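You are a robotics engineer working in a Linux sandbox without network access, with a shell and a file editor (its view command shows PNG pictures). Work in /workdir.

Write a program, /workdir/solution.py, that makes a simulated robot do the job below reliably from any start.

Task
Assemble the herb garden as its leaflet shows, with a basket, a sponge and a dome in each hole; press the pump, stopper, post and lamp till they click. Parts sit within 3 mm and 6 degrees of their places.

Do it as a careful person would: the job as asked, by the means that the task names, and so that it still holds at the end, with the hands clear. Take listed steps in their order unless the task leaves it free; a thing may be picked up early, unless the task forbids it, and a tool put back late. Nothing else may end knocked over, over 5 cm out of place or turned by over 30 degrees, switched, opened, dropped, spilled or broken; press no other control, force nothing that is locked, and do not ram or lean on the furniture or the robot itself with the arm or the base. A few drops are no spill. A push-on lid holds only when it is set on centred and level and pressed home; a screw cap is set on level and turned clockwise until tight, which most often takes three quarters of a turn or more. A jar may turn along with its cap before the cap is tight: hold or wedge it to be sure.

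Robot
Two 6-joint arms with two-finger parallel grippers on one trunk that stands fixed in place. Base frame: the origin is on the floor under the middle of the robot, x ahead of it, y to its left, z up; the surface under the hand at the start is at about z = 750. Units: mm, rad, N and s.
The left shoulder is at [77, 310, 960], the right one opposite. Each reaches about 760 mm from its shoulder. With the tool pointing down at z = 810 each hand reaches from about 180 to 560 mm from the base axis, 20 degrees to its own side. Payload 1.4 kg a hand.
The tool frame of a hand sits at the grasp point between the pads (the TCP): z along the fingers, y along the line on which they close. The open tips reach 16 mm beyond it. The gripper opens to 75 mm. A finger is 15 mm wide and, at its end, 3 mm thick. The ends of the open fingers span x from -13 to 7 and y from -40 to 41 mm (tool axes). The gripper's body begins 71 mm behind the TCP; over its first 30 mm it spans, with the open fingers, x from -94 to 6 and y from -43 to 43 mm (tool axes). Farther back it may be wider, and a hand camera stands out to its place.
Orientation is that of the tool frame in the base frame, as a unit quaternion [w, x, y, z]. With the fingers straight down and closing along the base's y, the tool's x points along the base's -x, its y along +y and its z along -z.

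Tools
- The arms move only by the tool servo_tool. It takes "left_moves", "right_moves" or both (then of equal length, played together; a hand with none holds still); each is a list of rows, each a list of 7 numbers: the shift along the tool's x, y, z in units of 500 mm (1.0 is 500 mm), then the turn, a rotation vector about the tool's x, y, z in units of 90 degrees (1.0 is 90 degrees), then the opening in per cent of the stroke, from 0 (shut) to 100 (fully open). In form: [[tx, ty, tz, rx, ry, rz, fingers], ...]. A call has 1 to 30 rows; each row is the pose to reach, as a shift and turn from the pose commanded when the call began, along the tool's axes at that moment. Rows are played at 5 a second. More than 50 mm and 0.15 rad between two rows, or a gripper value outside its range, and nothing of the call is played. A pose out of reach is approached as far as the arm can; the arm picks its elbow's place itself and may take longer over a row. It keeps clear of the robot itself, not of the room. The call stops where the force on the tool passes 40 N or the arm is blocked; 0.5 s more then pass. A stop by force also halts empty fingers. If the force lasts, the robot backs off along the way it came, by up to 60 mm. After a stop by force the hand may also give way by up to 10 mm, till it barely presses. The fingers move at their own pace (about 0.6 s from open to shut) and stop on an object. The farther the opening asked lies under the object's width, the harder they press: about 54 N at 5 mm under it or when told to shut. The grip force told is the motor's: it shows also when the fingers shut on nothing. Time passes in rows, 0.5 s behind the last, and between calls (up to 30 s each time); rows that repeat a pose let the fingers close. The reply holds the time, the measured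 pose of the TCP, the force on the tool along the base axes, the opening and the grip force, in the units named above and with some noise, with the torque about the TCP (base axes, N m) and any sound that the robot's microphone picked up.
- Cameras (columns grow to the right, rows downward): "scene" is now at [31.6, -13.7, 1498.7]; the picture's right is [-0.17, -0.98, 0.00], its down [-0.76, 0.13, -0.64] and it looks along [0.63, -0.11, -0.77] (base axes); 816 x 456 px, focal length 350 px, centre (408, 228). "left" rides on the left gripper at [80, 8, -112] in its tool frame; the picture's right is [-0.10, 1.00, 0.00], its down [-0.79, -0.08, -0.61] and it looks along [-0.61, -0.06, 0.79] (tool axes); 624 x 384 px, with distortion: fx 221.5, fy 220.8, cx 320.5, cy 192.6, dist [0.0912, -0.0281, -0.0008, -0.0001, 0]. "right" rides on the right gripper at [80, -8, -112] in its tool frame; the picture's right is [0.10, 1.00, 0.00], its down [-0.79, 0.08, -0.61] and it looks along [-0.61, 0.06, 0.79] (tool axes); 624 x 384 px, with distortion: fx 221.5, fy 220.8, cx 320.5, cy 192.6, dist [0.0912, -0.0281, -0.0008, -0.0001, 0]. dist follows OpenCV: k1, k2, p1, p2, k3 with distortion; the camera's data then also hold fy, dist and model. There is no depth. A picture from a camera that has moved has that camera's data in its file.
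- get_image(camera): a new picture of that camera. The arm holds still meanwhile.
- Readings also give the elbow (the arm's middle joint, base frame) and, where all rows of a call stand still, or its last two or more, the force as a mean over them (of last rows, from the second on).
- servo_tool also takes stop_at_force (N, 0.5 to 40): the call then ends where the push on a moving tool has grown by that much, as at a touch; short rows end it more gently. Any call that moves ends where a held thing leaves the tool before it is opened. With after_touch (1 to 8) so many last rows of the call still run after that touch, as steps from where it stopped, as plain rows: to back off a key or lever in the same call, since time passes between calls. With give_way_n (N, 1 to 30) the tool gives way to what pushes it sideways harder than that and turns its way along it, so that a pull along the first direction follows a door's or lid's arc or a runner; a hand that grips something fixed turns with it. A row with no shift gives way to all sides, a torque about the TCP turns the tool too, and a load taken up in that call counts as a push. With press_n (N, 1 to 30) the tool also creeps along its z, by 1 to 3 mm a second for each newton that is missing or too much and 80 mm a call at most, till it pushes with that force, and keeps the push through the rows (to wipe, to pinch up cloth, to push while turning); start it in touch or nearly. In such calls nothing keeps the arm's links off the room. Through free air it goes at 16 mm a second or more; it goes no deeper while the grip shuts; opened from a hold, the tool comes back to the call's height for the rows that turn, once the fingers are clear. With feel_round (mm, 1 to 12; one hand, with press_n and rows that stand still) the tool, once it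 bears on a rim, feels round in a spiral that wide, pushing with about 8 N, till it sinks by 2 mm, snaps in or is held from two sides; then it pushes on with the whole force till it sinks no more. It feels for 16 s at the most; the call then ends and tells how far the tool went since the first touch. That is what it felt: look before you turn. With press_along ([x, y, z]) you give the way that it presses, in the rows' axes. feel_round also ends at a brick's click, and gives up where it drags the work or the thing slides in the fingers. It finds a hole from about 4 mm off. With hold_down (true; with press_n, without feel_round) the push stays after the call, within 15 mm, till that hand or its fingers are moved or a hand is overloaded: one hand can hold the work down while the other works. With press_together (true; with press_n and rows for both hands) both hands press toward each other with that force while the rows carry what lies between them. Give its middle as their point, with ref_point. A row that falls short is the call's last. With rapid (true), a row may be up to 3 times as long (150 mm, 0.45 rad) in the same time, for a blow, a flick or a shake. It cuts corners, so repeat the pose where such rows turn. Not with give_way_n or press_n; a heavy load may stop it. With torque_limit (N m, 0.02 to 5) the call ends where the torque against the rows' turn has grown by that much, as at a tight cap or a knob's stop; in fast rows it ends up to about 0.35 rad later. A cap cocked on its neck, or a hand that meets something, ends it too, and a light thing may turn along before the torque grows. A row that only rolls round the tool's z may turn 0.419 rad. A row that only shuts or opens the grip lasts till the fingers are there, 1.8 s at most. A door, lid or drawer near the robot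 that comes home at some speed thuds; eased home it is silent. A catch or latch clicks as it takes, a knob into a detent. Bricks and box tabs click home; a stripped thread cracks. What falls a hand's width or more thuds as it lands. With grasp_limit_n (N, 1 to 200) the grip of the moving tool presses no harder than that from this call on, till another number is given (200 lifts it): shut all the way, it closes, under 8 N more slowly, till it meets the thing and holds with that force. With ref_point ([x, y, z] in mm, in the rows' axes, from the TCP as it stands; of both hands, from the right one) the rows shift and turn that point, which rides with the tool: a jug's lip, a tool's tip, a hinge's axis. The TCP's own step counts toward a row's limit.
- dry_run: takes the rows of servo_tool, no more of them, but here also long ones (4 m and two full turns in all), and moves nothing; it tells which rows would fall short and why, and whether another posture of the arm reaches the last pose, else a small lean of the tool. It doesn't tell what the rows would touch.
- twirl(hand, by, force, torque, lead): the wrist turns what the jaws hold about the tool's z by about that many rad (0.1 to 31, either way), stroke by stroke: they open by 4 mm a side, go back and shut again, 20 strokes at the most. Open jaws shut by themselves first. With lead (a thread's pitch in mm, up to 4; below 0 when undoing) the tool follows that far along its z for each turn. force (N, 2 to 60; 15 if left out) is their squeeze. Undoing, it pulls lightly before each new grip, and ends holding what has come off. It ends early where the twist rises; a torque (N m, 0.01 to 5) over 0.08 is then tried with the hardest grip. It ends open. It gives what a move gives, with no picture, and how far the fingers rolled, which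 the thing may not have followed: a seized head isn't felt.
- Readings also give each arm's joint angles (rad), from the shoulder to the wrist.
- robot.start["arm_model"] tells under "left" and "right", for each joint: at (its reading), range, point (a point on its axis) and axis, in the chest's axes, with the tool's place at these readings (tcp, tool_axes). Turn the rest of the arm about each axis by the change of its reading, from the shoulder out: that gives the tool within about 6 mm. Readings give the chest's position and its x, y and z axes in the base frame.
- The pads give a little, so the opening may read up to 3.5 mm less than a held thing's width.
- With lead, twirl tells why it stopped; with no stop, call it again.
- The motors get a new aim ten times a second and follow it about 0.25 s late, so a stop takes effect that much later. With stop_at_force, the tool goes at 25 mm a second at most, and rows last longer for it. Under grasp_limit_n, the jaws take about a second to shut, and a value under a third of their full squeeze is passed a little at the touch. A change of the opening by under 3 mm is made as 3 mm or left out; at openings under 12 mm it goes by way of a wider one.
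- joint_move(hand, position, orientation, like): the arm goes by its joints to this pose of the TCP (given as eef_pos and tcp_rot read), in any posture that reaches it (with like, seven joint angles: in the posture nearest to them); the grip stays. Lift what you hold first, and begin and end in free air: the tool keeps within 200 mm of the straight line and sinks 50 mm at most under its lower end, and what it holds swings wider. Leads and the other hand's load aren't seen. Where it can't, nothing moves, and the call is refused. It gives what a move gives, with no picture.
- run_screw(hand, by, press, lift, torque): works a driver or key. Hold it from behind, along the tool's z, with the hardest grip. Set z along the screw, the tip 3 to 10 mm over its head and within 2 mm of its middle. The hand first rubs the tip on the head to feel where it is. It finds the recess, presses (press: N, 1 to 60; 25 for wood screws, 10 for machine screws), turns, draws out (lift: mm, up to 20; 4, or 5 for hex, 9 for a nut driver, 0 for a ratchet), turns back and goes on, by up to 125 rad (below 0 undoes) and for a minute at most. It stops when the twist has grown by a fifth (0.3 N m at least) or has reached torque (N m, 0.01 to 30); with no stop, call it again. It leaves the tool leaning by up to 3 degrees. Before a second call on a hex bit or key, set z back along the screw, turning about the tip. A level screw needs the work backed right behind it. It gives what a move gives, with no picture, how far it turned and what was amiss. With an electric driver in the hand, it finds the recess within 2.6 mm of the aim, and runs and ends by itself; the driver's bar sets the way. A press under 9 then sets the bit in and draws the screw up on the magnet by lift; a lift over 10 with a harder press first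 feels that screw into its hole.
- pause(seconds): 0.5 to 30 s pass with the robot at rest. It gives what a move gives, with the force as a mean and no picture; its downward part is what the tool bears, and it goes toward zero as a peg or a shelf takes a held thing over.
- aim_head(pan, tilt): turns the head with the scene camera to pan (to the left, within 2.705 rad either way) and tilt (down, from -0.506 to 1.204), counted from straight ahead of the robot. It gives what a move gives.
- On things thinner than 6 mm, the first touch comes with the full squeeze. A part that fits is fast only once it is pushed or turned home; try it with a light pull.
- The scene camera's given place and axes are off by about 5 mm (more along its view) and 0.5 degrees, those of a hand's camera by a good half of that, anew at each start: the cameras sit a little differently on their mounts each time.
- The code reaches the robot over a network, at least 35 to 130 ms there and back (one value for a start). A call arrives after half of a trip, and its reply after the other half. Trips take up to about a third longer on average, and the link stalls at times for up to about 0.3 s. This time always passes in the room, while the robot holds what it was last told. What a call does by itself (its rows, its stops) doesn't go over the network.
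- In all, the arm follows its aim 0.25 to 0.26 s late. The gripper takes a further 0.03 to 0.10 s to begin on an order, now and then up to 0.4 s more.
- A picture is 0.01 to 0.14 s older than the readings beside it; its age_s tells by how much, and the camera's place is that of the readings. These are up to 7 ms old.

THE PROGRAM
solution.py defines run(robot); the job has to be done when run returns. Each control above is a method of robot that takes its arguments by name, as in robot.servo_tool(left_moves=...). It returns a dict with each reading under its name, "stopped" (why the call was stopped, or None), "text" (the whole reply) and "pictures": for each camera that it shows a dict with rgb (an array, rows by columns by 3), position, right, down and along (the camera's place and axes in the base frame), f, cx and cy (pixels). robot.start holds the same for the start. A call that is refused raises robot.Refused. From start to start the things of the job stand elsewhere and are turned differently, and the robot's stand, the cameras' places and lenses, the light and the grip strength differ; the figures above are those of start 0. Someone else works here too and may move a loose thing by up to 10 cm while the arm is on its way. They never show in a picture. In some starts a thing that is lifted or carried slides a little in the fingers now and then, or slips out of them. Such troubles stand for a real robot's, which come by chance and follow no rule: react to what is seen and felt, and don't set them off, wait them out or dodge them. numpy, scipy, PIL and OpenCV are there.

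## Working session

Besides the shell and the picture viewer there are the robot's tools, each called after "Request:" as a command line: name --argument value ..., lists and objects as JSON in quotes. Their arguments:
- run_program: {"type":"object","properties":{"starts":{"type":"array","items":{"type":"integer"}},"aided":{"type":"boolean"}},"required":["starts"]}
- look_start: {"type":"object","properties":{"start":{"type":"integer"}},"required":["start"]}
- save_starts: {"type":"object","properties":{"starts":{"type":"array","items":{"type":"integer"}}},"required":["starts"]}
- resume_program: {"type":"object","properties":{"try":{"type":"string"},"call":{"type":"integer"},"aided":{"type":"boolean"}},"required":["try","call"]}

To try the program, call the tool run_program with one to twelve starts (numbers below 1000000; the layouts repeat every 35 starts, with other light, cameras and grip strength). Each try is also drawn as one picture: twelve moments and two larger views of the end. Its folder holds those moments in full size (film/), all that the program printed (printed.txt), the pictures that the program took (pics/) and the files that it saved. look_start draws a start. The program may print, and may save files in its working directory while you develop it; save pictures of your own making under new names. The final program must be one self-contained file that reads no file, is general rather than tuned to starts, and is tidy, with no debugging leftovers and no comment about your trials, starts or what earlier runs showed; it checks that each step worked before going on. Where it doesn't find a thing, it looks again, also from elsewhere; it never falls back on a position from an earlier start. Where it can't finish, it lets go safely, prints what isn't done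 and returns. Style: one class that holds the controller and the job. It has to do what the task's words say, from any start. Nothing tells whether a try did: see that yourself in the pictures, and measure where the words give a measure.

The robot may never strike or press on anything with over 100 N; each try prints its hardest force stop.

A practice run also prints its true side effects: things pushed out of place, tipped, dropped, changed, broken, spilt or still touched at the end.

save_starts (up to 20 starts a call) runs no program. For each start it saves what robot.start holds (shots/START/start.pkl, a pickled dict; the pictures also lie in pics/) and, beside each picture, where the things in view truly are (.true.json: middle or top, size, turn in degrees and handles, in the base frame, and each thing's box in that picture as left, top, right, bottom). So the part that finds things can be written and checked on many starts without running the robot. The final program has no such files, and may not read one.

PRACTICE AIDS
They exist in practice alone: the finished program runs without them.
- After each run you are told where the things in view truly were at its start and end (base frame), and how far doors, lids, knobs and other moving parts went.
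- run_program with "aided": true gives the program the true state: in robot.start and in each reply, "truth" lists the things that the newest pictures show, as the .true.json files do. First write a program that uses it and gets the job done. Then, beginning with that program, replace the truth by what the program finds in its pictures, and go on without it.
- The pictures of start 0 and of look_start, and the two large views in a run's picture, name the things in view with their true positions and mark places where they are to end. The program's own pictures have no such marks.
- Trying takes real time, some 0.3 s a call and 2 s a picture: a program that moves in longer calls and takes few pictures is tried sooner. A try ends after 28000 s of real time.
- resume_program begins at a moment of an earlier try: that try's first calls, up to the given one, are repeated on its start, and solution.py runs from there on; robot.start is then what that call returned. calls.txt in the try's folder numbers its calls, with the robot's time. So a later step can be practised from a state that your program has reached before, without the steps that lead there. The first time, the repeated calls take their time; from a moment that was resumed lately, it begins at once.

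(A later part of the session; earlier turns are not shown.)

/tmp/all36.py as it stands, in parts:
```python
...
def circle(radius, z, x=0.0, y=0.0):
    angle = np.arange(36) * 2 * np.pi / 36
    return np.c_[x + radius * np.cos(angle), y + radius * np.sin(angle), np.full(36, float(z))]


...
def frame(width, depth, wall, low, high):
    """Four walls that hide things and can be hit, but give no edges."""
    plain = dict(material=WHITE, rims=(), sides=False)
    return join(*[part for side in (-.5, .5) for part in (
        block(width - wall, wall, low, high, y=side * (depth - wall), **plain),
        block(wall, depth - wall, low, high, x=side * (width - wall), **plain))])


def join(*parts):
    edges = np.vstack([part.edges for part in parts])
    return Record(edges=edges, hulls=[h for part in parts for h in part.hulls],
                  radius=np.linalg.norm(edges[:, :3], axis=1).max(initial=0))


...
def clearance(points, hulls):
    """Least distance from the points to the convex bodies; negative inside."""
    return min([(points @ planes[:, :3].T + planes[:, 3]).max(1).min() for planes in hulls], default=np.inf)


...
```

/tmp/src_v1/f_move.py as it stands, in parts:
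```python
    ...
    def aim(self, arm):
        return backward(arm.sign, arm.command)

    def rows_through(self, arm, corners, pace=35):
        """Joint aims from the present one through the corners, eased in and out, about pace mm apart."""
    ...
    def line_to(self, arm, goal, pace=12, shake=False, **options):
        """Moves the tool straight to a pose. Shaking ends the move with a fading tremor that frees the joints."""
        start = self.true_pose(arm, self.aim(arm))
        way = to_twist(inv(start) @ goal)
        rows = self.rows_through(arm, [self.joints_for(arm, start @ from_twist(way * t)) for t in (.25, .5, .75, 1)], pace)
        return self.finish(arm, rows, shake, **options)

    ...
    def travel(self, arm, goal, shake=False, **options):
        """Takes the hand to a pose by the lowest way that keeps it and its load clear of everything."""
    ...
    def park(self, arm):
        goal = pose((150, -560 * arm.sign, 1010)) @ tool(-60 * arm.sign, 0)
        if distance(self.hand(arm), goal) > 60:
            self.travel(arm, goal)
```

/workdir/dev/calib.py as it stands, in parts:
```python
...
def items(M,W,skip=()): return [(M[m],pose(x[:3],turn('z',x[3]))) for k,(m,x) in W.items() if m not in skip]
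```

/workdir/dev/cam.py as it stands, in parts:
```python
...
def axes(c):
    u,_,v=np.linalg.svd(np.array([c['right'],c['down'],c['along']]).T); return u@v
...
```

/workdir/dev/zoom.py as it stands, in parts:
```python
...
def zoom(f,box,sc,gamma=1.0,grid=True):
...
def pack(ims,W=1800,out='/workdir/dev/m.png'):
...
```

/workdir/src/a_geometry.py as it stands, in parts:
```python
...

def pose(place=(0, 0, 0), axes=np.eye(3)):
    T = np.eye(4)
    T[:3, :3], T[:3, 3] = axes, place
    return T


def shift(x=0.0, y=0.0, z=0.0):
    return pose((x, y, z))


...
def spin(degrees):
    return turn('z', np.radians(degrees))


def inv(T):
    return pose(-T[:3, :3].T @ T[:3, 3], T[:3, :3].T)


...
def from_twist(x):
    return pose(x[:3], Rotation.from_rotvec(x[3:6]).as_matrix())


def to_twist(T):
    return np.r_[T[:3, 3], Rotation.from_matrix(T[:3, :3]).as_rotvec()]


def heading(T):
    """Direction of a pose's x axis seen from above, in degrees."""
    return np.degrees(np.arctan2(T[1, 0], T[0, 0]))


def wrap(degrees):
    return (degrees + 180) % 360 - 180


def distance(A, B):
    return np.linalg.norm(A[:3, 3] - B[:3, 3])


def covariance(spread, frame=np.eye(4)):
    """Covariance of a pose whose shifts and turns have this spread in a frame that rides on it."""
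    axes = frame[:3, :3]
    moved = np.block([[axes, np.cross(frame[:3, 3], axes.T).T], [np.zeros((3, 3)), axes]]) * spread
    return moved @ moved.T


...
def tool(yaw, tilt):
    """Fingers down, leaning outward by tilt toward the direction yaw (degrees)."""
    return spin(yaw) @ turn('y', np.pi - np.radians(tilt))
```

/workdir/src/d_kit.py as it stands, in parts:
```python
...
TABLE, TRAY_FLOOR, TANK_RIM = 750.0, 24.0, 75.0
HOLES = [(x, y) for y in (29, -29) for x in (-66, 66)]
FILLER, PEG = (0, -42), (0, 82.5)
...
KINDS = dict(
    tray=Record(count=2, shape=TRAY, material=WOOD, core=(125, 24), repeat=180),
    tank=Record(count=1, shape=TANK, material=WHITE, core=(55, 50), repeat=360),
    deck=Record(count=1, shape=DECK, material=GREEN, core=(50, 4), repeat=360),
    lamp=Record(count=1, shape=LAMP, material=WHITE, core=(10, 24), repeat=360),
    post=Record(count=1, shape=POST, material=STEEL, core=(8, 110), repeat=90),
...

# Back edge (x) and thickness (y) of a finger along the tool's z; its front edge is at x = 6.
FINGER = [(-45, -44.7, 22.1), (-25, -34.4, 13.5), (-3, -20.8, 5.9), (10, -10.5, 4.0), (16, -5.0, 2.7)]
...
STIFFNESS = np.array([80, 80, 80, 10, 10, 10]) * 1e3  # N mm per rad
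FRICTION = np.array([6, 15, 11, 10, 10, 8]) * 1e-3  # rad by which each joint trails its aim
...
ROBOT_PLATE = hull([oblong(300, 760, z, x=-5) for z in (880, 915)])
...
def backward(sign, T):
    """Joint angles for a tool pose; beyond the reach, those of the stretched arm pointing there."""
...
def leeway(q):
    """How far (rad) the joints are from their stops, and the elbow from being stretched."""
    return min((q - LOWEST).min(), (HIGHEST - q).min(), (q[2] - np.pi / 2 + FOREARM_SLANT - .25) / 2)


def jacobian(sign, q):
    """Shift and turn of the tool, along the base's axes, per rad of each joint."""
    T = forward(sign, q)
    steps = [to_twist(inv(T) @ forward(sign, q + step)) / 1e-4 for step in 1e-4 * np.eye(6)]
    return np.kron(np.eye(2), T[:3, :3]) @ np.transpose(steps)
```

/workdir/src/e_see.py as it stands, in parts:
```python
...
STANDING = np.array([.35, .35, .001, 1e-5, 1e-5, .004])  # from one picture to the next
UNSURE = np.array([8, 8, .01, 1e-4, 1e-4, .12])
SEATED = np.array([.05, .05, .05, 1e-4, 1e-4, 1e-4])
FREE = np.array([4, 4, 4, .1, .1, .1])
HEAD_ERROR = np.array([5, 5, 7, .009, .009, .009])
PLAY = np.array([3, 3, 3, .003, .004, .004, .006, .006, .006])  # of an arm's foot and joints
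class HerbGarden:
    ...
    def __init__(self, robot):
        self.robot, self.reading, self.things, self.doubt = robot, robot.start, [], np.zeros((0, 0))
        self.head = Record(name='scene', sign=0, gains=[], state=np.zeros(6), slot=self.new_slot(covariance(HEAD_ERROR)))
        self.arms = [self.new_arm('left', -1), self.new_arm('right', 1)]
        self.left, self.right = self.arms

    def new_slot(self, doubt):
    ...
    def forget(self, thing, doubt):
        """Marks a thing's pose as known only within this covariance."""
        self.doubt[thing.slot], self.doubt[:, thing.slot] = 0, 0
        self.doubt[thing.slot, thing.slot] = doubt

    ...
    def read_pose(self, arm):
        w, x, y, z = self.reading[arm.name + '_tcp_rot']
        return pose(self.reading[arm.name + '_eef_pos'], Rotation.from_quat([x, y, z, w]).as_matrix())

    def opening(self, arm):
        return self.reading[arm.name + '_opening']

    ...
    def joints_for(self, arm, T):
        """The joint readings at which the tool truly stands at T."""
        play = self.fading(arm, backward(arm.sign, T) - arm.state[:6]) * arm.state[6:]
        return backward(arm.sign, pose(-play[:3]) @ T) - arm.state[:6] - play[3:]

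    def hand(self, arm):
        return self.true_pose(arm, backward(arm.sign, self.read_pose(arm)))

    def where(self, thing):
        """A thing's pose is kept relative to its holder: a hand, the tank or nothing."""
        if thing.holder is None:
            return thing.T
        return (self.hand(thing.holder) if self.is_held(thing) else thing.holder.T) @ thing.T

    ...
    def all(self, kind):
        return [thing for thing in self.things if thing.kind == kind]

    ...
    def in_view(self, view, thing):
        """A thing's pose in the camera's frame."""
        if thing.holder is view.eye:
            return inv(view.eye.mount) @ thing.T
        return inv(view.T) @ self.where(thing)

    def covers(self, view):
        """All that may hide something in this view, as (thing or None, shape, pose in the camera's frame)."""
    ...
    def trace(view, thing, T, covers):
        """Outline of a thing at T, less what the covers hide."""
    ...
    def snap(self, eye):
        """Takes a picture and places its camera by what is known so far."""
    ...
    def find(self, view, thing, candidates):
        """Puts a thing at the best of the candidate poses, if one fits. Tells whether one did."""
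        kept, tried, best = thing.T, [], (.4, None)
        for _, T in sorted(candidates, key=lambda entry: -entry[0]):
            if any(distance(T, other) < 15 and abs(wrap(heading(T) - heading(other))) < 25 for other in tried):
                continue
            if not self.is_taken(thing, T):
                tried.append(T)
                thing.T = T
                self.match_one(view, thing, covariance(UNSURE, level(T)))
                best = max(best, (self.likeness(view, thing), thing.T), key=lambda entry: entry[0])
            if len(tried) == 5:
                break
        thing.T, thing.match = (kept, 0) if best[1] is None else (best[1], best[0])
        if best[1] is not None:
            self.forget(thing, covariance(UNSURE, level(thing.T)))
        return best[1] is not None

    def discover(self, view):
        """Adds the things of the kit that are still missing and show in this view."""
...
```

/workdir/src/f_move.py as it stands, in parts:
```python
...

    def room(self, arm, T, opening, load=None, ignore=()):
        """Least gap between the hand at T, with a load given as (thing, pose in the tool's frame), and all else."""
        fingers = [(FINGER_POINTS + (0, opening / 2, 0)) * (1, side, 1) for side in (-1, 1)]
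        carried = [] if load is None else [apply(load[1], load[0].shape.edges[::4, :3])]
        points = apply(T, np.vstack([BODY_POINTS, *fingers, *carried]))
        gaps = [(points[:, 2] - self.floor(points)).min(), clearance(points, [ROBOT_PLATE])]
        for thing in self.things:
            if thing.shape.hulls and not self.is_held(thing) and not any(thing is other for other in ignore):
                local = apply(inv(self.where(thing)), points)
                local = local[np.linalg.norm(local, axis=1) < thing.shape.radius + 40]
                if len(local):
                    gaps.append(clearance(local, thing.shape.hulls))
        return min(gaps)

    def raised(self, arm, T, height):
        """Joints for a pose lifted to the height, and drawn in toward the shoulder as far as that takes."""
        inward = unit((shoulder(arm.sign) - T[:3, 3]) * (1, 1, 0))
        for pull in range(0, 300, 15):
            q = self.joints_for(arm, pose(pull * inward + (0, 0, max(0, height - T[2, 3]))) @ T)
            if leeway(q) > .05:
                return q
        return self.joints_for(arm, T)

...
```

```bash
cd /workdir; df -h . | tail -1; python3 - <<'EOF'
def sub(f,a,b,n=1):
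    s=open(f).read(); assert s.count(a)>=1,(f,a); open(f,'w').write(s.replace(a,b,n))
f='src/d_kit.py'
sub(f,'''# Back edge (x)''','''# How each part is held. widths: by the direction (degrees) in which the hand faces it; y and tip: the
# place of the pinch and the height of the fingertips on it; force: of the grip; depth: how far it goes
# into its seat; play: how far off its seat it may start; drop: from how high it is let go.
GRIPS = dict(
    tank=Record(widths={0: 15, 90: 15, 180: 15, 270: 15}, y=PEG[1], tip=79, force=200, depth=0, play=0, drop=0),
    pump=Record(widths={0: 32, 90: 42}, y=0, tip=14, force=200, depth=8, play=.7, drop=0),
    deck=Record(widths={90: 12, 270: 12}, y=2, tip=9, force=200, depth=8, play=.7, drop=0),
    stopper=Record(widths={0: 26}, y=0, tip=10.5, force=200, depth=8, play=.7, drop=0),
    basket=Record(widths={0: 40}, y=0, tip=38, force=10, depth=36, play=1.2, drop=2),
    sponge=Record(widths={0: 27}, y=0, tip=42, force=5, depth=46, play=1.2, drop=7),
    dome=Record(widths={0: 46}, y=0, tip=9, force=8, depth=21, play=1, drop=1),
    post=Record(widths={0: 24}, y=0, tip=112, force=200, depth=22, play=.7, drop=0),
    lamp=Record(widths={90: 32, 270: 32}, y=-4, tip=7, force=200, depth=22, play=.7, drop=0))
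PINCH = shift(-1, 0, 10)  # in the tool's frame

# The leaflet's steps: each part with its seat in the tank's frame.
DECK_TOP = 72.0
STEPS = [('pump', shift(z=4)), ('deck', shift(z=DECK_TOP - 4)), ('stopper', shift(*FILLER, DECK_TOP - 8)),
         *[(name, shift(*hole, DECK_TOP - sunk)) for name, sunk in (('basket', 36), ('sponge', 34), ('dome', 0)) for hole in HOLES],
         ('post', shift(*PEG, 75)), ('lamp', shift(*PEG, 235))]
CLICKING = ('pump', 'stopper', 'post', 'lamp')

# Back edge (x)''')
f='src/e_see.py'
sub(f,"else thing.holder.T) @ thing.T","else self.where(thing.holder)) @ thing.T")
f='src/f_move.py'
sub(f,'''    def room(self''','''    def joints(self, arm):
        return backward(arm.sign, self.read_pose(arm))

    def glide(self, arm, goal, pace=10, **options):
        """Moves the tool straight to a pose without a tremor, each joint's aim leading by its friction."""
        start, last = self.hand(arm), self.joints(arm)
        way, rows = to_twist(inv(start) @ goal), []
        count = int(max(np.linalg.norm(way[:3]), 200 * np.linalg.norm(way[3:])) / pace) + 2
        for share in np.sin(np.arange(1, count + 1) / count * np.pi / 2):
            rows.append(self.joints_for(arm, start @ from_twist(way * share)))
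        lead = .85 * FRICTION * np.clip((rows[-1] - last) / .004, -1, 1)
        return self.send(arm, [q + lead + arm.sag for q in rows], **options)

    def relax(self, arm):
        """Takes the strain off an arm by aiming at where it is."""
        self.send(arm, self.rows_through(arm, [self.joints(arm)], 15))

    def squeeze(self, arm, opening, force=200):
        self.send(arm, [self.aim(arm)] * 2, grip=opening, grasp_limit_n=force)

    def room(self''')
sub(f,"[q + lead + arm.sag for q in rows]","[q + lead for q in rows]")
sub(f,"clearance(points, [ROBOT_PLATE])]","clearance(points, [ROBOT_PLATE]),\n                (self.back_edge() + .2 * (points[:, 2] - TABLE) - points[:, 0]).min()]")
sub(f,'''    def raised(self''','''    def back_edge(self):
        """The leaflet and other things stand behind the trays; the hands keep in front of them."""
        return max([tray.T[0, 3] + 185 for tray in self.all('tray')], default=np.inf)

    def raised(self''')
EOF
cat > src/g_hands.py <<'EOF'

    # ---------------------------------------------------------------------------- planning

    @staticmethod
    def grasp(thing, side, tilt):
        """The tool's pose in a part's frame when it faces the part from this side."""
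        grip, angle = GRIPS[thing.kind], np.radians(tilt)
        return shift(0, grip.y, grip.tip + 6 * np.cos(angle) + 7 * abs(np.sin(angle))) @ tool(side, tilt) @ inv(PINCH)

    @staticmethod
    def alike(thing):
        """The turns about its axis that leave a part looking the same."""
        return [spin(angle) for angle in range(0, 360, KINDS[thing.kind].repeat or 15)]

    def strain(self, arm, T, lift):
        """How awkward a tool pose and the one above it are for the arm; infinite if out of reach."""
        low, high = [self.joints_for(arm, shift(z=z) @ T) for z in (0, lift)]
        free = min(leeway(low), leeway(high))
        return np.inf if free < .08 else 30 * max(0, .35 - free) + abs(low[5]) + 2 * abs(low[4] - np.pi / 2)

    def crowding(self, arm, T, opening, lift, ignore=()):
        """How near the open hand comes to things on its way down to T; infinite if it would touch one."""
        gap = min(self.room(arm, shift(z=z) @ T, opening, ignore=ignore) for z in (0, lift / 2, lift))
        return np.inf if gap < 1 else max(0, 7 - gap)

    def best_turn(self, arm, thing, T, grasp, opening, lift):
        """Of the turns that leave the part at T looking the same, the handiest one, as (cost, turn)."""
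        best = (np.inf, None)
        for cost, turned in sorted([(self.strain(arm, T @ turned @ grasp, lift), turned) for turned in self.alike(thing)],
                                   key=first):
            if cost < best[0]:
                best = min(best, (cost + self.crowding(arm, T @ turned @ grasp, opening, lift, [thing]), turned), key=first)
        return best

    def plan(self, thing, seat):
        """The handiest arm and grasp for taking a part to its seat, or None."""
        grip, best = GRIPS[thing.kind], (np.inf, None)
        for tilt, arm, (side, width) in itertools.product(range(0, 50, 6), self.arms, grip.widths.items()):
            cost, grasp = tilt / 8 + 1.5 * (arm is not self.last_arm), self.grasp(thing, side, tilt)
            if cost < best[0]:
                taking, before = self.best_turn(arm, thing, self.where(thing), grasp, width + 16, 45)
                if cost + taking < best[0]:
                    putting, after = self.best_turn(arm, thing, self.tank.T @ seat, grasp, width + 12, grip.depth + 30)
                    if cost + taking + putting < best[0]:
                        best = cost + taking + putting, Record(arm=arm, grasp=before @ grasp, width=width,
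                                                               seat=seat @ after @ inv(before))
        return best[1]

    # ---------------------------------------------------------------------------- handling

    def look(self, eye):
        view = self.snap(eye)
        view.placed = self.match(view)
        return view

    def use(self, arm):
        """Clears the other arm out of the way of this one."""
        self.park(self.left if arm is self.right else self.right)
        self.last_arm = arm

    def miss(self, arm, goal, point=PINCH):
        """How far a frame that rides on the tool is from where it would be at the goal, in the base's axes."""
        here, there = self.hand(arm) @ point, goal @ point
        return np.r_[here[:3, 3] - there[:3, 3], to_twist(here @ inv(there))[3:]]

    def settle(self, arm, goal, play, point=PINCH):
        """Brings the hand to rest at the goal, within the play if it can."""
        for _ in range(5):
            miss = self.miss(arm, goal, point)
            if np.hypot(*miss[:2]) < play and abs(miss[2]) < 3 and np.linalg.norm(miss[3:]) < .015:
                break
            self.line_to(arm, goal, shake=True)

    def take(self, thing, plan):
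        """Grips a part where it stands. Tells whether the fingers hold it."""
        arm, above = plan.arm, shift(z=40)
        self.use(arm)
        self.travel(arm, above @ self.where(thing) @ plan.grasp, shake=True, grip=min(75, plan.width + 20))
        for _ in range(3):
            self.look(arm)
            goal = self.where(thing) @ plan.grasp
            if np.linalg.norm(self.miss(arm, above @ goal)[:2]) < 5:
                break
            self.settle(arm, above @ goal, 2)
        self.glide(arm, goal)
        self.note('down', arm, goal)
        self.squeeze(arm, 0, GRIPS[thing.kind].force)
        if abs(self.opening(arm) - plan.width + 1.5) > 5:
            return False
        slid = to_twist(inv(self.hand(arm) @ PINCH) @ self.where(thing) @ plan.grasp @ PINCH) * (1, 0, 1, 0, 1, 0)
        thing.T, thing.holder, arm.held = PINCH @ from_twist(slid) @ inv(PINCH) @ inv(plan.grasp), arm, thing
        thing.shape, pinch = KINDS[thing.kind].shape, inv(thing.T) @ PINCH
        self.forget(thing, covariance(GRIPPED, pinch))
        thing.drift = covariance(GRIPPED / 4, pinch)
        return True

    def let_go(self, arm, holder, width):
        thing = arm.held
        T = self.where(thing)
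        self.relax(arm)
        self.squeeze(arm, min(75, width + 14))
        thing.T, thing.holder, arm.held = T if holder is None else inv(holder.T) @ T, holder, None
        self.glide(arm, shift(z=40) @ self.hand(arm))

    def put(self, plan):
        arm, thing = plan.arm, plan.arm.held
        grip = GRIPS[thing.kind]
        above = shift(z=grip.depth + 9)

        def goal():
            return self.tank.T @ plan.seat @ inv(thing.T)
        self.glide(arm, shift(z=40) @ self.hand(arm))
        self.look(arm)
        self.travel(arm, shift(z=15) @ above @ goal(), shake=True)
        self.look(arm)
        for _ in range(3):
            self.settle(arm, above @ goal(), grip.play, thing.T)
            self.look(arm)
            self.note('hover', arm, above @ goal(), thing.T)
            if np.hypot(*self.miss(arm, goal(), thing.T)[:2]) < 1.5 * grip.play:
                break
        self.glide(arm, shift(z=grip.drop) @ goal())
        self.note('in', arm, goal(), thing.T)
        if thing.kind in CLICKING:
            self.press(arm, goal(), thing)
        self.look(arm)
        self.note('end', arm, goal(), thing.T)
        self.let_go(arm, self.tank, plan.width)
        self.forget(thing, covariance(FREE))
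        thing.drift = covariance(SEATED)
        self.look(arm)

    def press(self, arm, goal, thing):
        for force in (5, 10, 16, 22, 28, 33):
            q = self.joints_for(arm, goal)
            lever = (goal @ thing.T)[:3, 3] - goal[:3, 3]
            push = np.array([0, 0, -force])
            bend = jacobian(arm.sign, q).T @ np.r_[push, np.cross(lever, push)] / STIFFNESS
            done = self.send(arm, self.rows_through(arm, [q + bend], 12))
            self.note('press %d' % force, arm, goal, thing.T)
            if not done or 'click' in self.reading['text']:
                break
        self.send(arm, self.rows_through(arm, [self.joints(arm)], 20))
        self.note('unpressed', arm, goal, thing.T)

    # ---------------------------------------------------------------------------- the tank

    def tank_way(self):
        """Poses by which the tank slides to the near end of the lane between the trays, its peg away."""
        right, left = sorted([tray.T[:2, 3] for tray in self.all('tray')], key=lambda place: place[1])
        near, lane = max(left[0] - 105, 270), (left[1] + right[1]) / 2
        now = np.r_[self.tank.T[:2, 3], wrap(heading(self.tank.T) + 90)]
        stops = [now, (near, lane + 22, 0)]
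        if abs(now[2]) > 20:
            stops[1:1] = [(max(near, 340), lane, now[2]), (max(near, 340), lane, 0)]
        way = [point for a, b in zip(stops, stops[1:])
               for point in np.linspace(a, b, int(np.linalg.norm(np.subtract(a, b) * (1, 1, 2)) / 15) + 2)[1:]]
        return [shift(x, y, TABLE) @ spin(yaw - 90) for x, y, yaw in way]

    def plan_slide(self, way):
        """The grasp of the tank's peg that follows the way farthest."""
        best = (0, None)
        for tilt, arm, side in itertools.product(range(0, 50, 8), self.arms, GRIPS['tank'].widths):
            grasp = self.grasp(self.tank, side, tilt)
            cost = self.strain(arm, self.tank.T @ grasp, 40)
            if cost < np.inf and self.crowding(arm, self.tank.T @ grasp, 35, 40) < np.inf:
                reached = list(itertools.takewhile(lambda T: self.strain(arm, T @ grasp, 40) < np.inf
                                                   and self.room(arm, T @ grasp, 35, ignore=[self.tank]) > 12, way))
                gain = len(reached) - (cost + tilt / 8) / 20
                best = max(best, (gain, Record(arm=arm, grasp=grasp, width=15, way=reached)), key=first)
        return best[1]

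    def slide_tank(self):
        tank = self.tank
        for _ in range(5):
            way = self.tank_way()
            if distance(tank.T, way[-1]) < 18 and abs(wrap(heading(tank.T) + 90)) < 6:
                return
            plan = self.plan_slide(way)
            self.note('slide %s %d/%d' % (plan.arm.name, len(plan.way), len(way)), plan.arm, tank.T @ plan.grasp)
            if not self.take(tank, plan):
                return
            arm = plan.arm
            self.send(arm, self.rows_through(arm, [self.joints_for(arm, T @ inv(tank.T)) for T in plan.way], 12))
            goal = plan.way[-1] @ inv(tank.T)
            self.note('slid', arm, goal, tank.T)
            for _ in range(2):
                self.send(arm, self.rows_through(arm, [self.aim(arm) + .8 * (self.joints_for(arm, goal) - self.joints(arm))], 8))
                self.note('slid', arm, goal, tank.T)
            self.let_go(arm, None, 15)
            tank.T = shift(*tank.T[:2, 3], TABLE) @ spin(heading(tank.T))
            self.forget(tank, covariance(UNSURE))
            tank.drift = covariance(STANDING)
            self.look(arm)

    # ----------------------------------------------------------------------------- the job

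    def survey(self):
        for arm in self.arms:
            self.park(arm)
        view = self.snap(self.head)
        self.discover(view)
        self.match(view)
        self.tank = self.all('tank')[0]
        for arm in self.arms[::-1]:
            self.use(arm)
            self.travel(arm, shift(330, self.tank.T[1, 3] - 130 * arm.sign, 940) @ tool(15 * arm.sign, 15), shake=True)
            self.look(arm)

    def fit(self, name, seat):
        loose = [thing for thing in self.all(name) if thing.holder is None]
        thing = min(loose, key=lambda thing: distance(thing.T, self.tank.T))
        plan = self.plan(thing, seat)
        if self.take(thing, plan):
            self.put(plan)
EOF
python3 - <<'EOF'
def sub(f,a,b,n=1):
    s=open(f).read(); assert s.count(a)>=1,(f,a); open(f,'w').write(s.replace(a,b,n))
sub('/workdir/src/a_geometry.py','''def pose(place''','''def first(entry):
    return entry[0]


def pose(place''')
s=open('/workdir/src/e_see.py').read().replace("key=lambda entry: entry[0]","key=first").replace("HEAD_ERROR = ","GRIPPED = np.array([1.5, .4, 1, .008, .02, .01])  # at the pinch, in the tool's axes\nHEAD_ERROR = ",1).replace("self.left, self.right = self.arms","self.left, self.right = self.arms\n        self.tank = self.last_arm = None");open('/workdir/src/e_see.py','w').write(s)
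s=open('/workdir/src/f_move.py').read().replace("key=lambda entry: entry[0]","key=first");open('/workdir/src/f_move.py','w').write(s)
EOF
cat > dev/x_dev.py <<'EOF'
import pickle,time,os,traceback,re,copy
np.set_printoptions(suppress=True,linewidth=170,precision=1)
class Rec:
    def __init__(s,r): s.r=r; s.start=r.start; s.log=[]; s.Refused=r.Refused; s.truth=r.start.get('truth')
    def __getattr__(s,n):
        def f(**k):
            o=getattr(s.r,n)(**k); c=dict(o)
            if o.get('truth'): s.truth=o['truth']
            c['pictures']={a:{**p,'rgb':cv2.imencode('.png',p['rgb'])[1]} for a,p in (o.get('pictures') or {}).items()}
            s.log.append((n,k,c)); return o
        return f
def overlay(g,v,sc=2):
    im=cv2.resize(np.clip(v.rgb,0,255).astype(np.uint8)[:,:,::-1],None,fx=sc,fy=sc,interpolation=cv2.INTER_CUBIC); im=(255*(im/255.)**.8).astype(np.uint8); cov=g.covers(v)
    for t in g.things:
        l=g.trace(v,t,g.in_view(v,t),cov)
        for u in l.pixels: cv2.circle(im,tuple(np.round(((u+.5)*sc-.5)*8).astype(int)),6,(0,0,255),-1,cv2.LINE_AA,3)
        if len(l.pixels): cv2.putText(im,'%s%.2f'%(t.kind[:2],t.match or 0),tuple((l.pixels.mean(0)*sc).astype(int)),0,.4,(0,255,255),1)
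    return im
LOG=open('dev.txt','w')
def say(*a): print(*a,file=LOG,flush=True)
def tw(x): return '[%5.1f %5.1f %5.1f | %4.1f %4.1f %4.1f]'%(*x[:3],*np.degrees(x[3:]))
class Dev(HerbGarden):
    def n(s): return len(s.robot.log)+getattr(s,'base',0)
    def note(s,what,arm=None,goal=None,point=PINCH):
        if arm is None: return say('%3d %s'%(s.n(),what))
        r=s.reading; snd=re.findall(r'sound[^\n]*',r['text'])
        say('%3d %-10s'%(s.n(),what),arm.name[0],tw(s.miss(arm,goal,point)),'F',np.array(r[arm.name+'_force']),'op %.1f'%s.opening(arm),r['stopped'] or '',*snd)
    def send(s,arm,joints,grip=None,**o):
        ok=super().send(arm,joints,grip,**o)
        if not ok: say('%3d STOP'%s.n(),s.reading['stopped'],s.reading['text'][:200].replace('\n',' '))
        return ok
    def match(s,v):
        held=getattr(v.eye,'held',None); b=held and held.T; h0=v.T; ok=super().match(v)
        cv2.imwrite('v%03d.jpg'%s.n(),overlay(s,v),[1,85])
        d=np.r_[v.T[:3,3]-h0[:3,3],to_twist(v.T@inv(h0))[3:]]
        say('%3d  look'%s.n(),v.eye.name[0],'' if ok else 'FAILED',tw(d),('held %s %.2f'%(tw(to_twist(inv(PINCH)@held.T@inv(b)@PINCH)),held.match or 0)) if held else '',
            ' '.join('%s%02d'%(t.kind[:2],100*t.match) for t in s.things if t.match is not None and (t.match<.45 or t.kind=='tank' or t.holder is not None)))
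        return ok
    def plan(s,thing,seat):
        t=time.time(); p=super().plan(thing,seat)
        if p: 
            A=s.where(thing)@p.grasp; B=s.tank.T@p.seat@p.grasp
            say('%3d PLAN'%s.n(),thing.kind,p.arm.name,'at',s.where(thing)[:3,3],'yaw %.0f -> %.0f tilt %.0f'%(wrap(heading(A)+180),wrap(heading(B)+180),np.degrees(np.arccos(np.clip(-A[2,2],-1,1)))),'%.1fs'%(time.time()-t))
        else: say('NO PLAN',thing.kind)
        return p
    def save(s,name):
        r=s.robot; s.robot=None; d=dict(s.__dict__); s.robot=r; d['base']=s.n(); pickle.dump(d,open('state_%s_%d.pkl'%(name,s.n()),'wb'))
    def load(s,f):
        r=s.robot; s.__dict__.update(pickle.load(open(f,'rb'))); s.robot=r; s.reading={**s.reading,**r.start}
def run(robot):
    r=Rec(robot); g=Dev(r)
    try: job(g)
    except Exception: traceback.print_exc(file=LOG); traceback.print_exc()
    LOG.flush(); pickle.dump((robot.start,r.log),open('log.pkl','wb'))
EOF
cat > dev/x_1.py <<'EOF'
def job(g):
    g.survey(); g.save('survey'); g.slide_tank(); g.save('tank')
    for i,(name,seat) in enumerate(STEPS[:3]):
        g.fit(name,seat); g.save('s%d'%i)
        t=[t for t in g.all(name) if t.holder is g.tank][-1]; say('   SEAT',name,tw(to_twist(inv(seat)@t.T)))
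EOF
cd dev; python3 build.py x_dev.py x_1.py
```

```text
/dev/vda        252G  3.4G   78G   5% /
1179 lines
```

Request:
run_program --starts '[1]' --aided true

```text
start 1: the program ran to its end; ended at 146 s after 71 calls; force stops 0; side effects: none; picture: runs/011_start1/film.png
truly, at the start (base frame, mm): garden tank middle [527.0, -197.0, 798.0], turned -79.0 degrees; planting deck middle [398.0, -495.0, 787.0], turned -90.0 degrees; net basket middle [574.0, 217.0, 798.0], turned -87.0 degrees; seed sponge middle [502.0, 213.0, 802.0], turned -87.0 degrees; sprouting dome middle [426.0, 212.0, 792.0], turned -87.0 degrees; net basket middle [577.0, 146.0, 798.0], turned -87.0 degrees; seed sponge middle [505.0, 143.0, 802.0], turned -87.0 degrees; sprouting dome middle [429.0, 139.0, 792.0], turned -87.0 degrees; net basket middle [581.0, 75.0, 798.0], turned -87.0 degrees; seed sponge middle [509.0, 72.0, 802.0], turned -87.0 degrees; sprouting dome middle [433.0, 67.0, 792.0], turned -87.0 degrees; net basket middle [585.0, 4.0, 798.0], turned -87.0 degrees; seed sponge middle [513.0, 1.0, 802.0], turned -87.0 degrees; sprouting dome middle [437.0, -5.0, 792.0], turned -87.0 degrees; water pump middle [353.0, 29.0, 795.0], turned -87.0 degrees; filler stopper middle [347.0, 139.0, 784.0], turned -87.0 degrees
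truly, at the end (base frame, mm): garden tank middle [373.0, -167.0, 798.0], turned -91.0 degrees; planting deck middle [357.0, -167.0, 831.0], turned -91.0 degrees; net basket middle [574.0, 217.0, 798.0], turned -87.0 degrees; seed sponge middle [502.0, 213.0, 802.0], turned -87.0 degrees; sprouting dome middle [426.0, 212.0, 792.0], turned -87.0 degrees; net basket middle [577.0, 146.0, 798.0], turned -87.0 degrees; seed sponge middle [505.0, 143.0, 802.0], turned -87.0 degrees; sprouting dome middle [429.0, 139.0, 792.0], turned -87.0 degrees; net basket middle [581.0, 75.0, 798.0], turned -87.0 degrees; seed sponge middle [509.0, 72.0, 802.0], turned -87.0 degrees; sprouting dome middle [433.0, 67.0, 792.0], turned -87.0 degrees; net basket middle [585.0, 4.0, 798.0], turned -87.0 degrees; seed sponge middle [513.0, 1.0, 802.0], turned -87.0 degrees; sprouting dome middle [437.0, -5.0, 792.0], turned -87.0 degrees; water pump middle [358.0, -167.0, 777.0], turned -91.0 degrees; filler stopper middle [347.0, 139.0, 784.0], turned -87.0 degrees
Traceback (most recent call last):
  File "solution.py", line 1172, in run
    try: job(g)
         ~~~^^^
  File "solution.py", line 1178, in job
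    g.fit(name,seat); g.save('s%d'%i)
    ~~~~~^^^^^^^^^^^
  File "solution.py", line 1118, in fit
    if self.take(thing, plan):
       ~~~~~~~~~^^^^^^^^^^^^^
  File "solution.py", line 980, in take
    arm, above = plan.arm, shift(z=40)
                 ^^^^^^^^
AttributeError: 'NoneType' object has no attribute 'arm'
```

```bash
cd /workdir/runs/011_start1; cut -c1-200 dev.txt; ls
```

```text
  3  look s  [  3.7   2.5  -4.2 | -0.2  0.1 -0.0]  ta75
  5  look r  [ -8.7  -0.8  -2.5 | -0.9 -5.3  1.6]  ta77
  9  look l  [ -3.3  -5.7  -3.8 |  0.2 -2.0  1.6]  ta79
  9 slide right 11/11 r [-440.3 -375.7 162.1 | 14.2 30.1 -67.9] F [-1.   3.5 -1.9] op 75.1 
 12  look r  [ -5.5  -0.7 -13.8 | -0.2  0.9  0.1]  ta68
 14  look r  [  0.5   0.6  -0.8 | -0.0 -0.0  0.1]  ta61
 15 down       r [  0.8   0.0   1.9 | -0.2 -0.4  0.1] F [-0.5  0.1  1.7] op 35.0 
 17 slid       r [ 19.9  -3.2  -3.4 | -0.1 -2.4 -1.2] F [10.4  1.3 -4.1] op 18.0 
 18 slid       r [  4.0   0.4  -2.6 | -0.1 -0.8 -1.1] F [ 9.6  0.8 -5.5] op 18.0 
 19 slid       r [ -0.0   0.6  -2.0 | -0.1 -0.0 -0.5] F [ 4.9 -0.2 -4.5] op 17.7 
 23  look r  [  0.0   4.7   1.8 |  0.1 -0.3 -0.0]  tr28 ta62 do28
 23 PLAN pump right at [356.2  29.6 774. ] yaw 3 -> -1 tilt 6 0.0s
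 25  look r  [ -2.5   6.2  -8.9 |  0.3  0.1 -0.0]  ta61
 27  look r  [ -0.7   1.1   0.2 | -0.1 -0.0 -0.0]  ta63
 28 down       r [  0.3   1.2   3.9 |  0.1 -0.3 -0.2] F [-0.7  0.3  2.2] op 61.9 
 31  look r  [ -0.1   0.1  -0.6 | -0.1 -0.0 -0.0] held [ -0.3   0.1  -0.5 |  0.0 -0.3 -0.0] 0.62 ta65 pu61
 33  look r  [ -0.8   1.7   0.8 |  0.2 -0.3 -0.2] held [ -0.3   0.1   0.1 | -0.0 -0.4 -0.0] 0.79 ta63 pu78
 35  look r  [ -0.5   0.3  -0.4 | -0.0  0.0  0.0] held [  0.1   0.0  -0.0 |  0.0  0.1 -0.0] 0.47 tr24 ta64 do35 pu47
 35 hover      r [ -1.3   0.5  -0.1 | -0.1  0.3  0.1] F [-3.  -1.   0.1] op 41.1 
 40  look r  [  0.4  -0.7  -0.1 | -0.1  0.0 -0.1] held [  0.0   0.0  -0.0 |  0.0  0.0 -0.0] 0.55 tr21 ta65 do32 pu54
 40 hover      r [ -0.2  -0.7   0.3 | -0.2  0.0  0.1] F [ 0.4  0.7 -1.1] op 41.1 
 41 in         r [  0.4   0.1   3.9 |  0.1  0.1 -0.0] F [ 0.  -0.6  5.5] op 41.1 
 42 press 5    r [  0.5  -0.2   3.8 | -0.1  0.2 -0.0] F [ 0.  -0.2  6.8] op 41.1 
 43 press 10   r [  0.6  -0.7   3.6 | -0.1  0.1 -0.0] F [-0.7  0.3 10.7] op 41.1 
 44 press 16   r [  0.2  -1.1   2.7 | -0.3  0.0 -0.1] F [-1.1 -0.7 16. ] op 41.1 
 45 press 22   r [  0.2  -1.3   2.7 | -0.3  0.0 -0.1] F [-1.6 -2.1 21.9] op 41.1 
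 46 press 28   r [ -0.0  -1.8   2.5 | -0.3  0.0 -0.2] F [-2.2 -0.3 27.9] op 41.1 
 47 press 33   r [ -2.7  -3.5  -0.8 | -0.6  0.6 -0.2] F [-1.2 -0.7 31.6] op 41.1 
 48 unpressed  r [  0.7  -0.9   2.8 |  0.1  0.0 -0.3] F [1.2 1.1 1.3] op 41.1 
 49  look r  [ -0.8   0.5  -0.2 |  0.0  0.0  0.1] held [  0.1  -0.0  -0.1 |  0.0 -0.1  0.0] 0.49 ta71 do23 pu49
 49 end        r [ -0.4  -0.2   2.6 |  0.1 -0.0 -0.1] F [1.2 1.1 1.3] op 41.1 
 53  look r  [  0.6   0.0   0.7 | -0.1 -0.1 -0.1]  ta62 pu79
   SEAT pump [  0.8  -0.8   3.1 | -1.9  0.5 179.1]
 53 PLAN deck right at [ 402.1 -494.3  774. ] yaw -0 -> -1 tilt 0 0.0s
 55  look r  [ -6.5  -8.6  -4.6 |  0.1 -0.0  0.1]  ta84
 57  look r  [ -0.5   0.5  -0.4 |  0.0 -0.1  0.0]  ta86
 58 down       r [  0.3  -0.1   0.8 | -0.1 -0.0  0.1] F [ 0.9 -1.   2. ] op 32.0 
 61  look r FAILED [  0.0   0.0   0.0 |  0.0  0.0  0.0] held [  0.0   0.0   0.0 |  0.0  0.0  0.0] 0.86 ta87 de86
 63  look r  [ -0.3   4.9   0.1 |  0.0 -0.4 -0.1] held [  0.9   0.1  -2.0 | -0.2  0.5 -0.1] 0.88 ta79 de88
 65  look r  [ -0.1   0.3  -0.4 |  0.0 -0.1  0.0] held [  0.0  -0.0  -0.1 | -0.0 -0.0 -0.0] 0.88 ta80 de88
 65 hover      r [  0.7   0.4  -0.5 | -0.2 -0.4  0.2] F [ 0.3  0.7 -1.4] op 13.6 
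 66 in         r [ -0.6   0.6   2.2 |  0.2 -0.1  0.0] F [-2.4 -1.7  3.7] op 13.6 
 67  look r  [ -0.5  -0.4  -0.1 | -0.0 -0.0  0.0] held [ -0.0  -0.0   0.0 |  0.0  0.0  0.0] 0.80 ta74 de79
 67 end        r [ -1.2  -0.1   2.1 |  0.1 -0.1  0.1] F [-2.4 -1.7  3.7] op 13.6 
 71  look r  [  0.9   0.6   0.7 | -0.0  0.0 -0.2]  ta71 de77
   SEAT deck [ -0.4  -0.2   4.3 |  0.0  0.0  0.1]
NO PLAN stopper
Traceback (most recent call last):
  File "solution.py", line 1172, in run
    try: job(g)
         ~~~^^^
  File "solution.py", line 1178, in job
    g.fit(name,seat); g.save('s%d'%i)
    ~~~~~^^^^^^^^^^^
  File "solution.py", line 1118, in fit
    if self.take(thing, plan):
       ~~~~~~~~~^^^^^^^^^^^^^
  File "solution.py", line 980, in take
    arm, above = plan.arm, shift(z=40)
                 ^^^^^^^^
AttributeError: 'NoneType' object has no attribute 'arm'
calls.txt
dev.txt
film
film.png
log.pkl
pics
printed.txt
solution.py
state_s0_53.pkl
state_s1_71.pkl
state_survey_9.pkl
state_tank_23.pkl
v003.jpg
v005.jpg
v009.jpg
v012.jpg
v014.jpg
v023.jpg
v025.jpg
v027.jpg
v031.jpg
v033.jpg
v035.jpg
v040.jpg
v049.jpg
v053.jpg
v055.jpg
v057.jpg
v061.jpg
v063.jpg
v065.jpg
v067.jpg
v071.jpg
```

```bash
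cd /workdir/dev; cat > v.py <<'EOF'
import sys,cv2,zoom,glob
run=glob.glob('/workdir/runs/'+sys.argv[1]+'*')[0]; ims=[]; sc=.75
for a in sys.argv[2:]:
    if a[0]=='x': sc=float(a[1:]); continue
    n,_,box=a.partition(':'); im=cv2.imread('%s/v%03d.jpg'%(run,int(n)))
    if box: x0,y0,x1,y1=map(int,box.split(',')); im=im[y0:y1,x0:x1]
    im=cv2.resize(im,None,fx=sc,fy=sc,interpolation=cv2.INTER_AREA if sc<1 else cv2.INTER_CUBIC); cv2.putText(im,n,(5,20),0,.7,(0,255,0),2); ims.append(im)
zoom.pack(ims,1900)
EOF
python3 - <<'EOF'
import pickle
s,log=pickle.load(open('/workdir/runs/011_start1/log.pkl','rb'))
for i in range(40,49): print(i+1,log[i][0],[k for k in log[i][2] if 'left' not in k and 'right' not in k], [l for l in log[i][2]['text'].split('\n') if not l.startswith(('left','right','chest','head'))])
for t in log[70][2]['truth']: 
    if t['name'] in('garden tank','planting deck','water pump'): print(t)
EOF
python3 v.py 011 35 49 53 61 65 71
```

```text
41 servo_tool ['stopped', 'text', 'time_s', 'chest position', 'chest axes', 'head pan, tilt', 'truth', 'pictures'] ['time_s: 101.3']
42 servo_tool ['stopped', 'text', 'time_s', 'chest position', 'chest axes', 'head pan, tilt', 'truth', 'pictures'] ['time_s: 102.5']
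43 servo_tool ['stopped', 'text', 'time_s', 'chest position', 'chest axes', 'head pan, tilt', 'truth', 'pictures'] ['time_s: 103.7']
44 servo_tool ['stopped', 'text', 'time_s', 'chest position', 'chest axes', 'head pan, tilt', 'heard', 'truth', 'pictures'] ['time_s: 104.9', 'heard: snap']
45 servo_tool ['stopped', 'text', 'time_s', 'chest position', 'chest axes', 'head pan, tilt', 'truth', 'pictures'] ['time_s: 106.2']
46 servo_tool ['stopped', 'text', 'time_s', 'chest position', 'chest axes', 'head pan, tilt', 'truth', 'pictures'] ['time_s: 107.4']
47 servo_tool ['stopped', 'text', 'time_s', 'chest position', 'chest axes', 'head pan, tilt', 'truth', 'pictures'] ['time_s: 108.6']
48 servo_tool ['stopped', 'text', 'time_s', 'chest position', 'chest axes', 'head pan, tilt', 'truth', 'pictures'] ['time_s: 110.2']
49 get_image ['stopped', 'text', 'taken', 'truth', 'pictures'] ['taken']
{'name': 'garden tank', 'centre': [373.0, -167.0, 798.0], 'size': [240.0, 165.0, 97.0], 'yaw': -91.0, 'tilt': 0, 'foot_top_z': [750.0, 847.0]}
{'name': 'planting deck', 'centre': [357.0, -167.0, 831.0], 'size': [230.0, 125.0, 27.0], 'yaw': -91.0, 'tilt': 0, 'foot_top_z': [818.0, 845.0]}
{'name': 'water pump', 'centre': [358.0, -167.0, 777.0], 'size': [42.0, 32.0, 42.0], 'yaw': -91.0, 'tilt': 0, 'foot_top_z': [756.0, 798.0]}
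```

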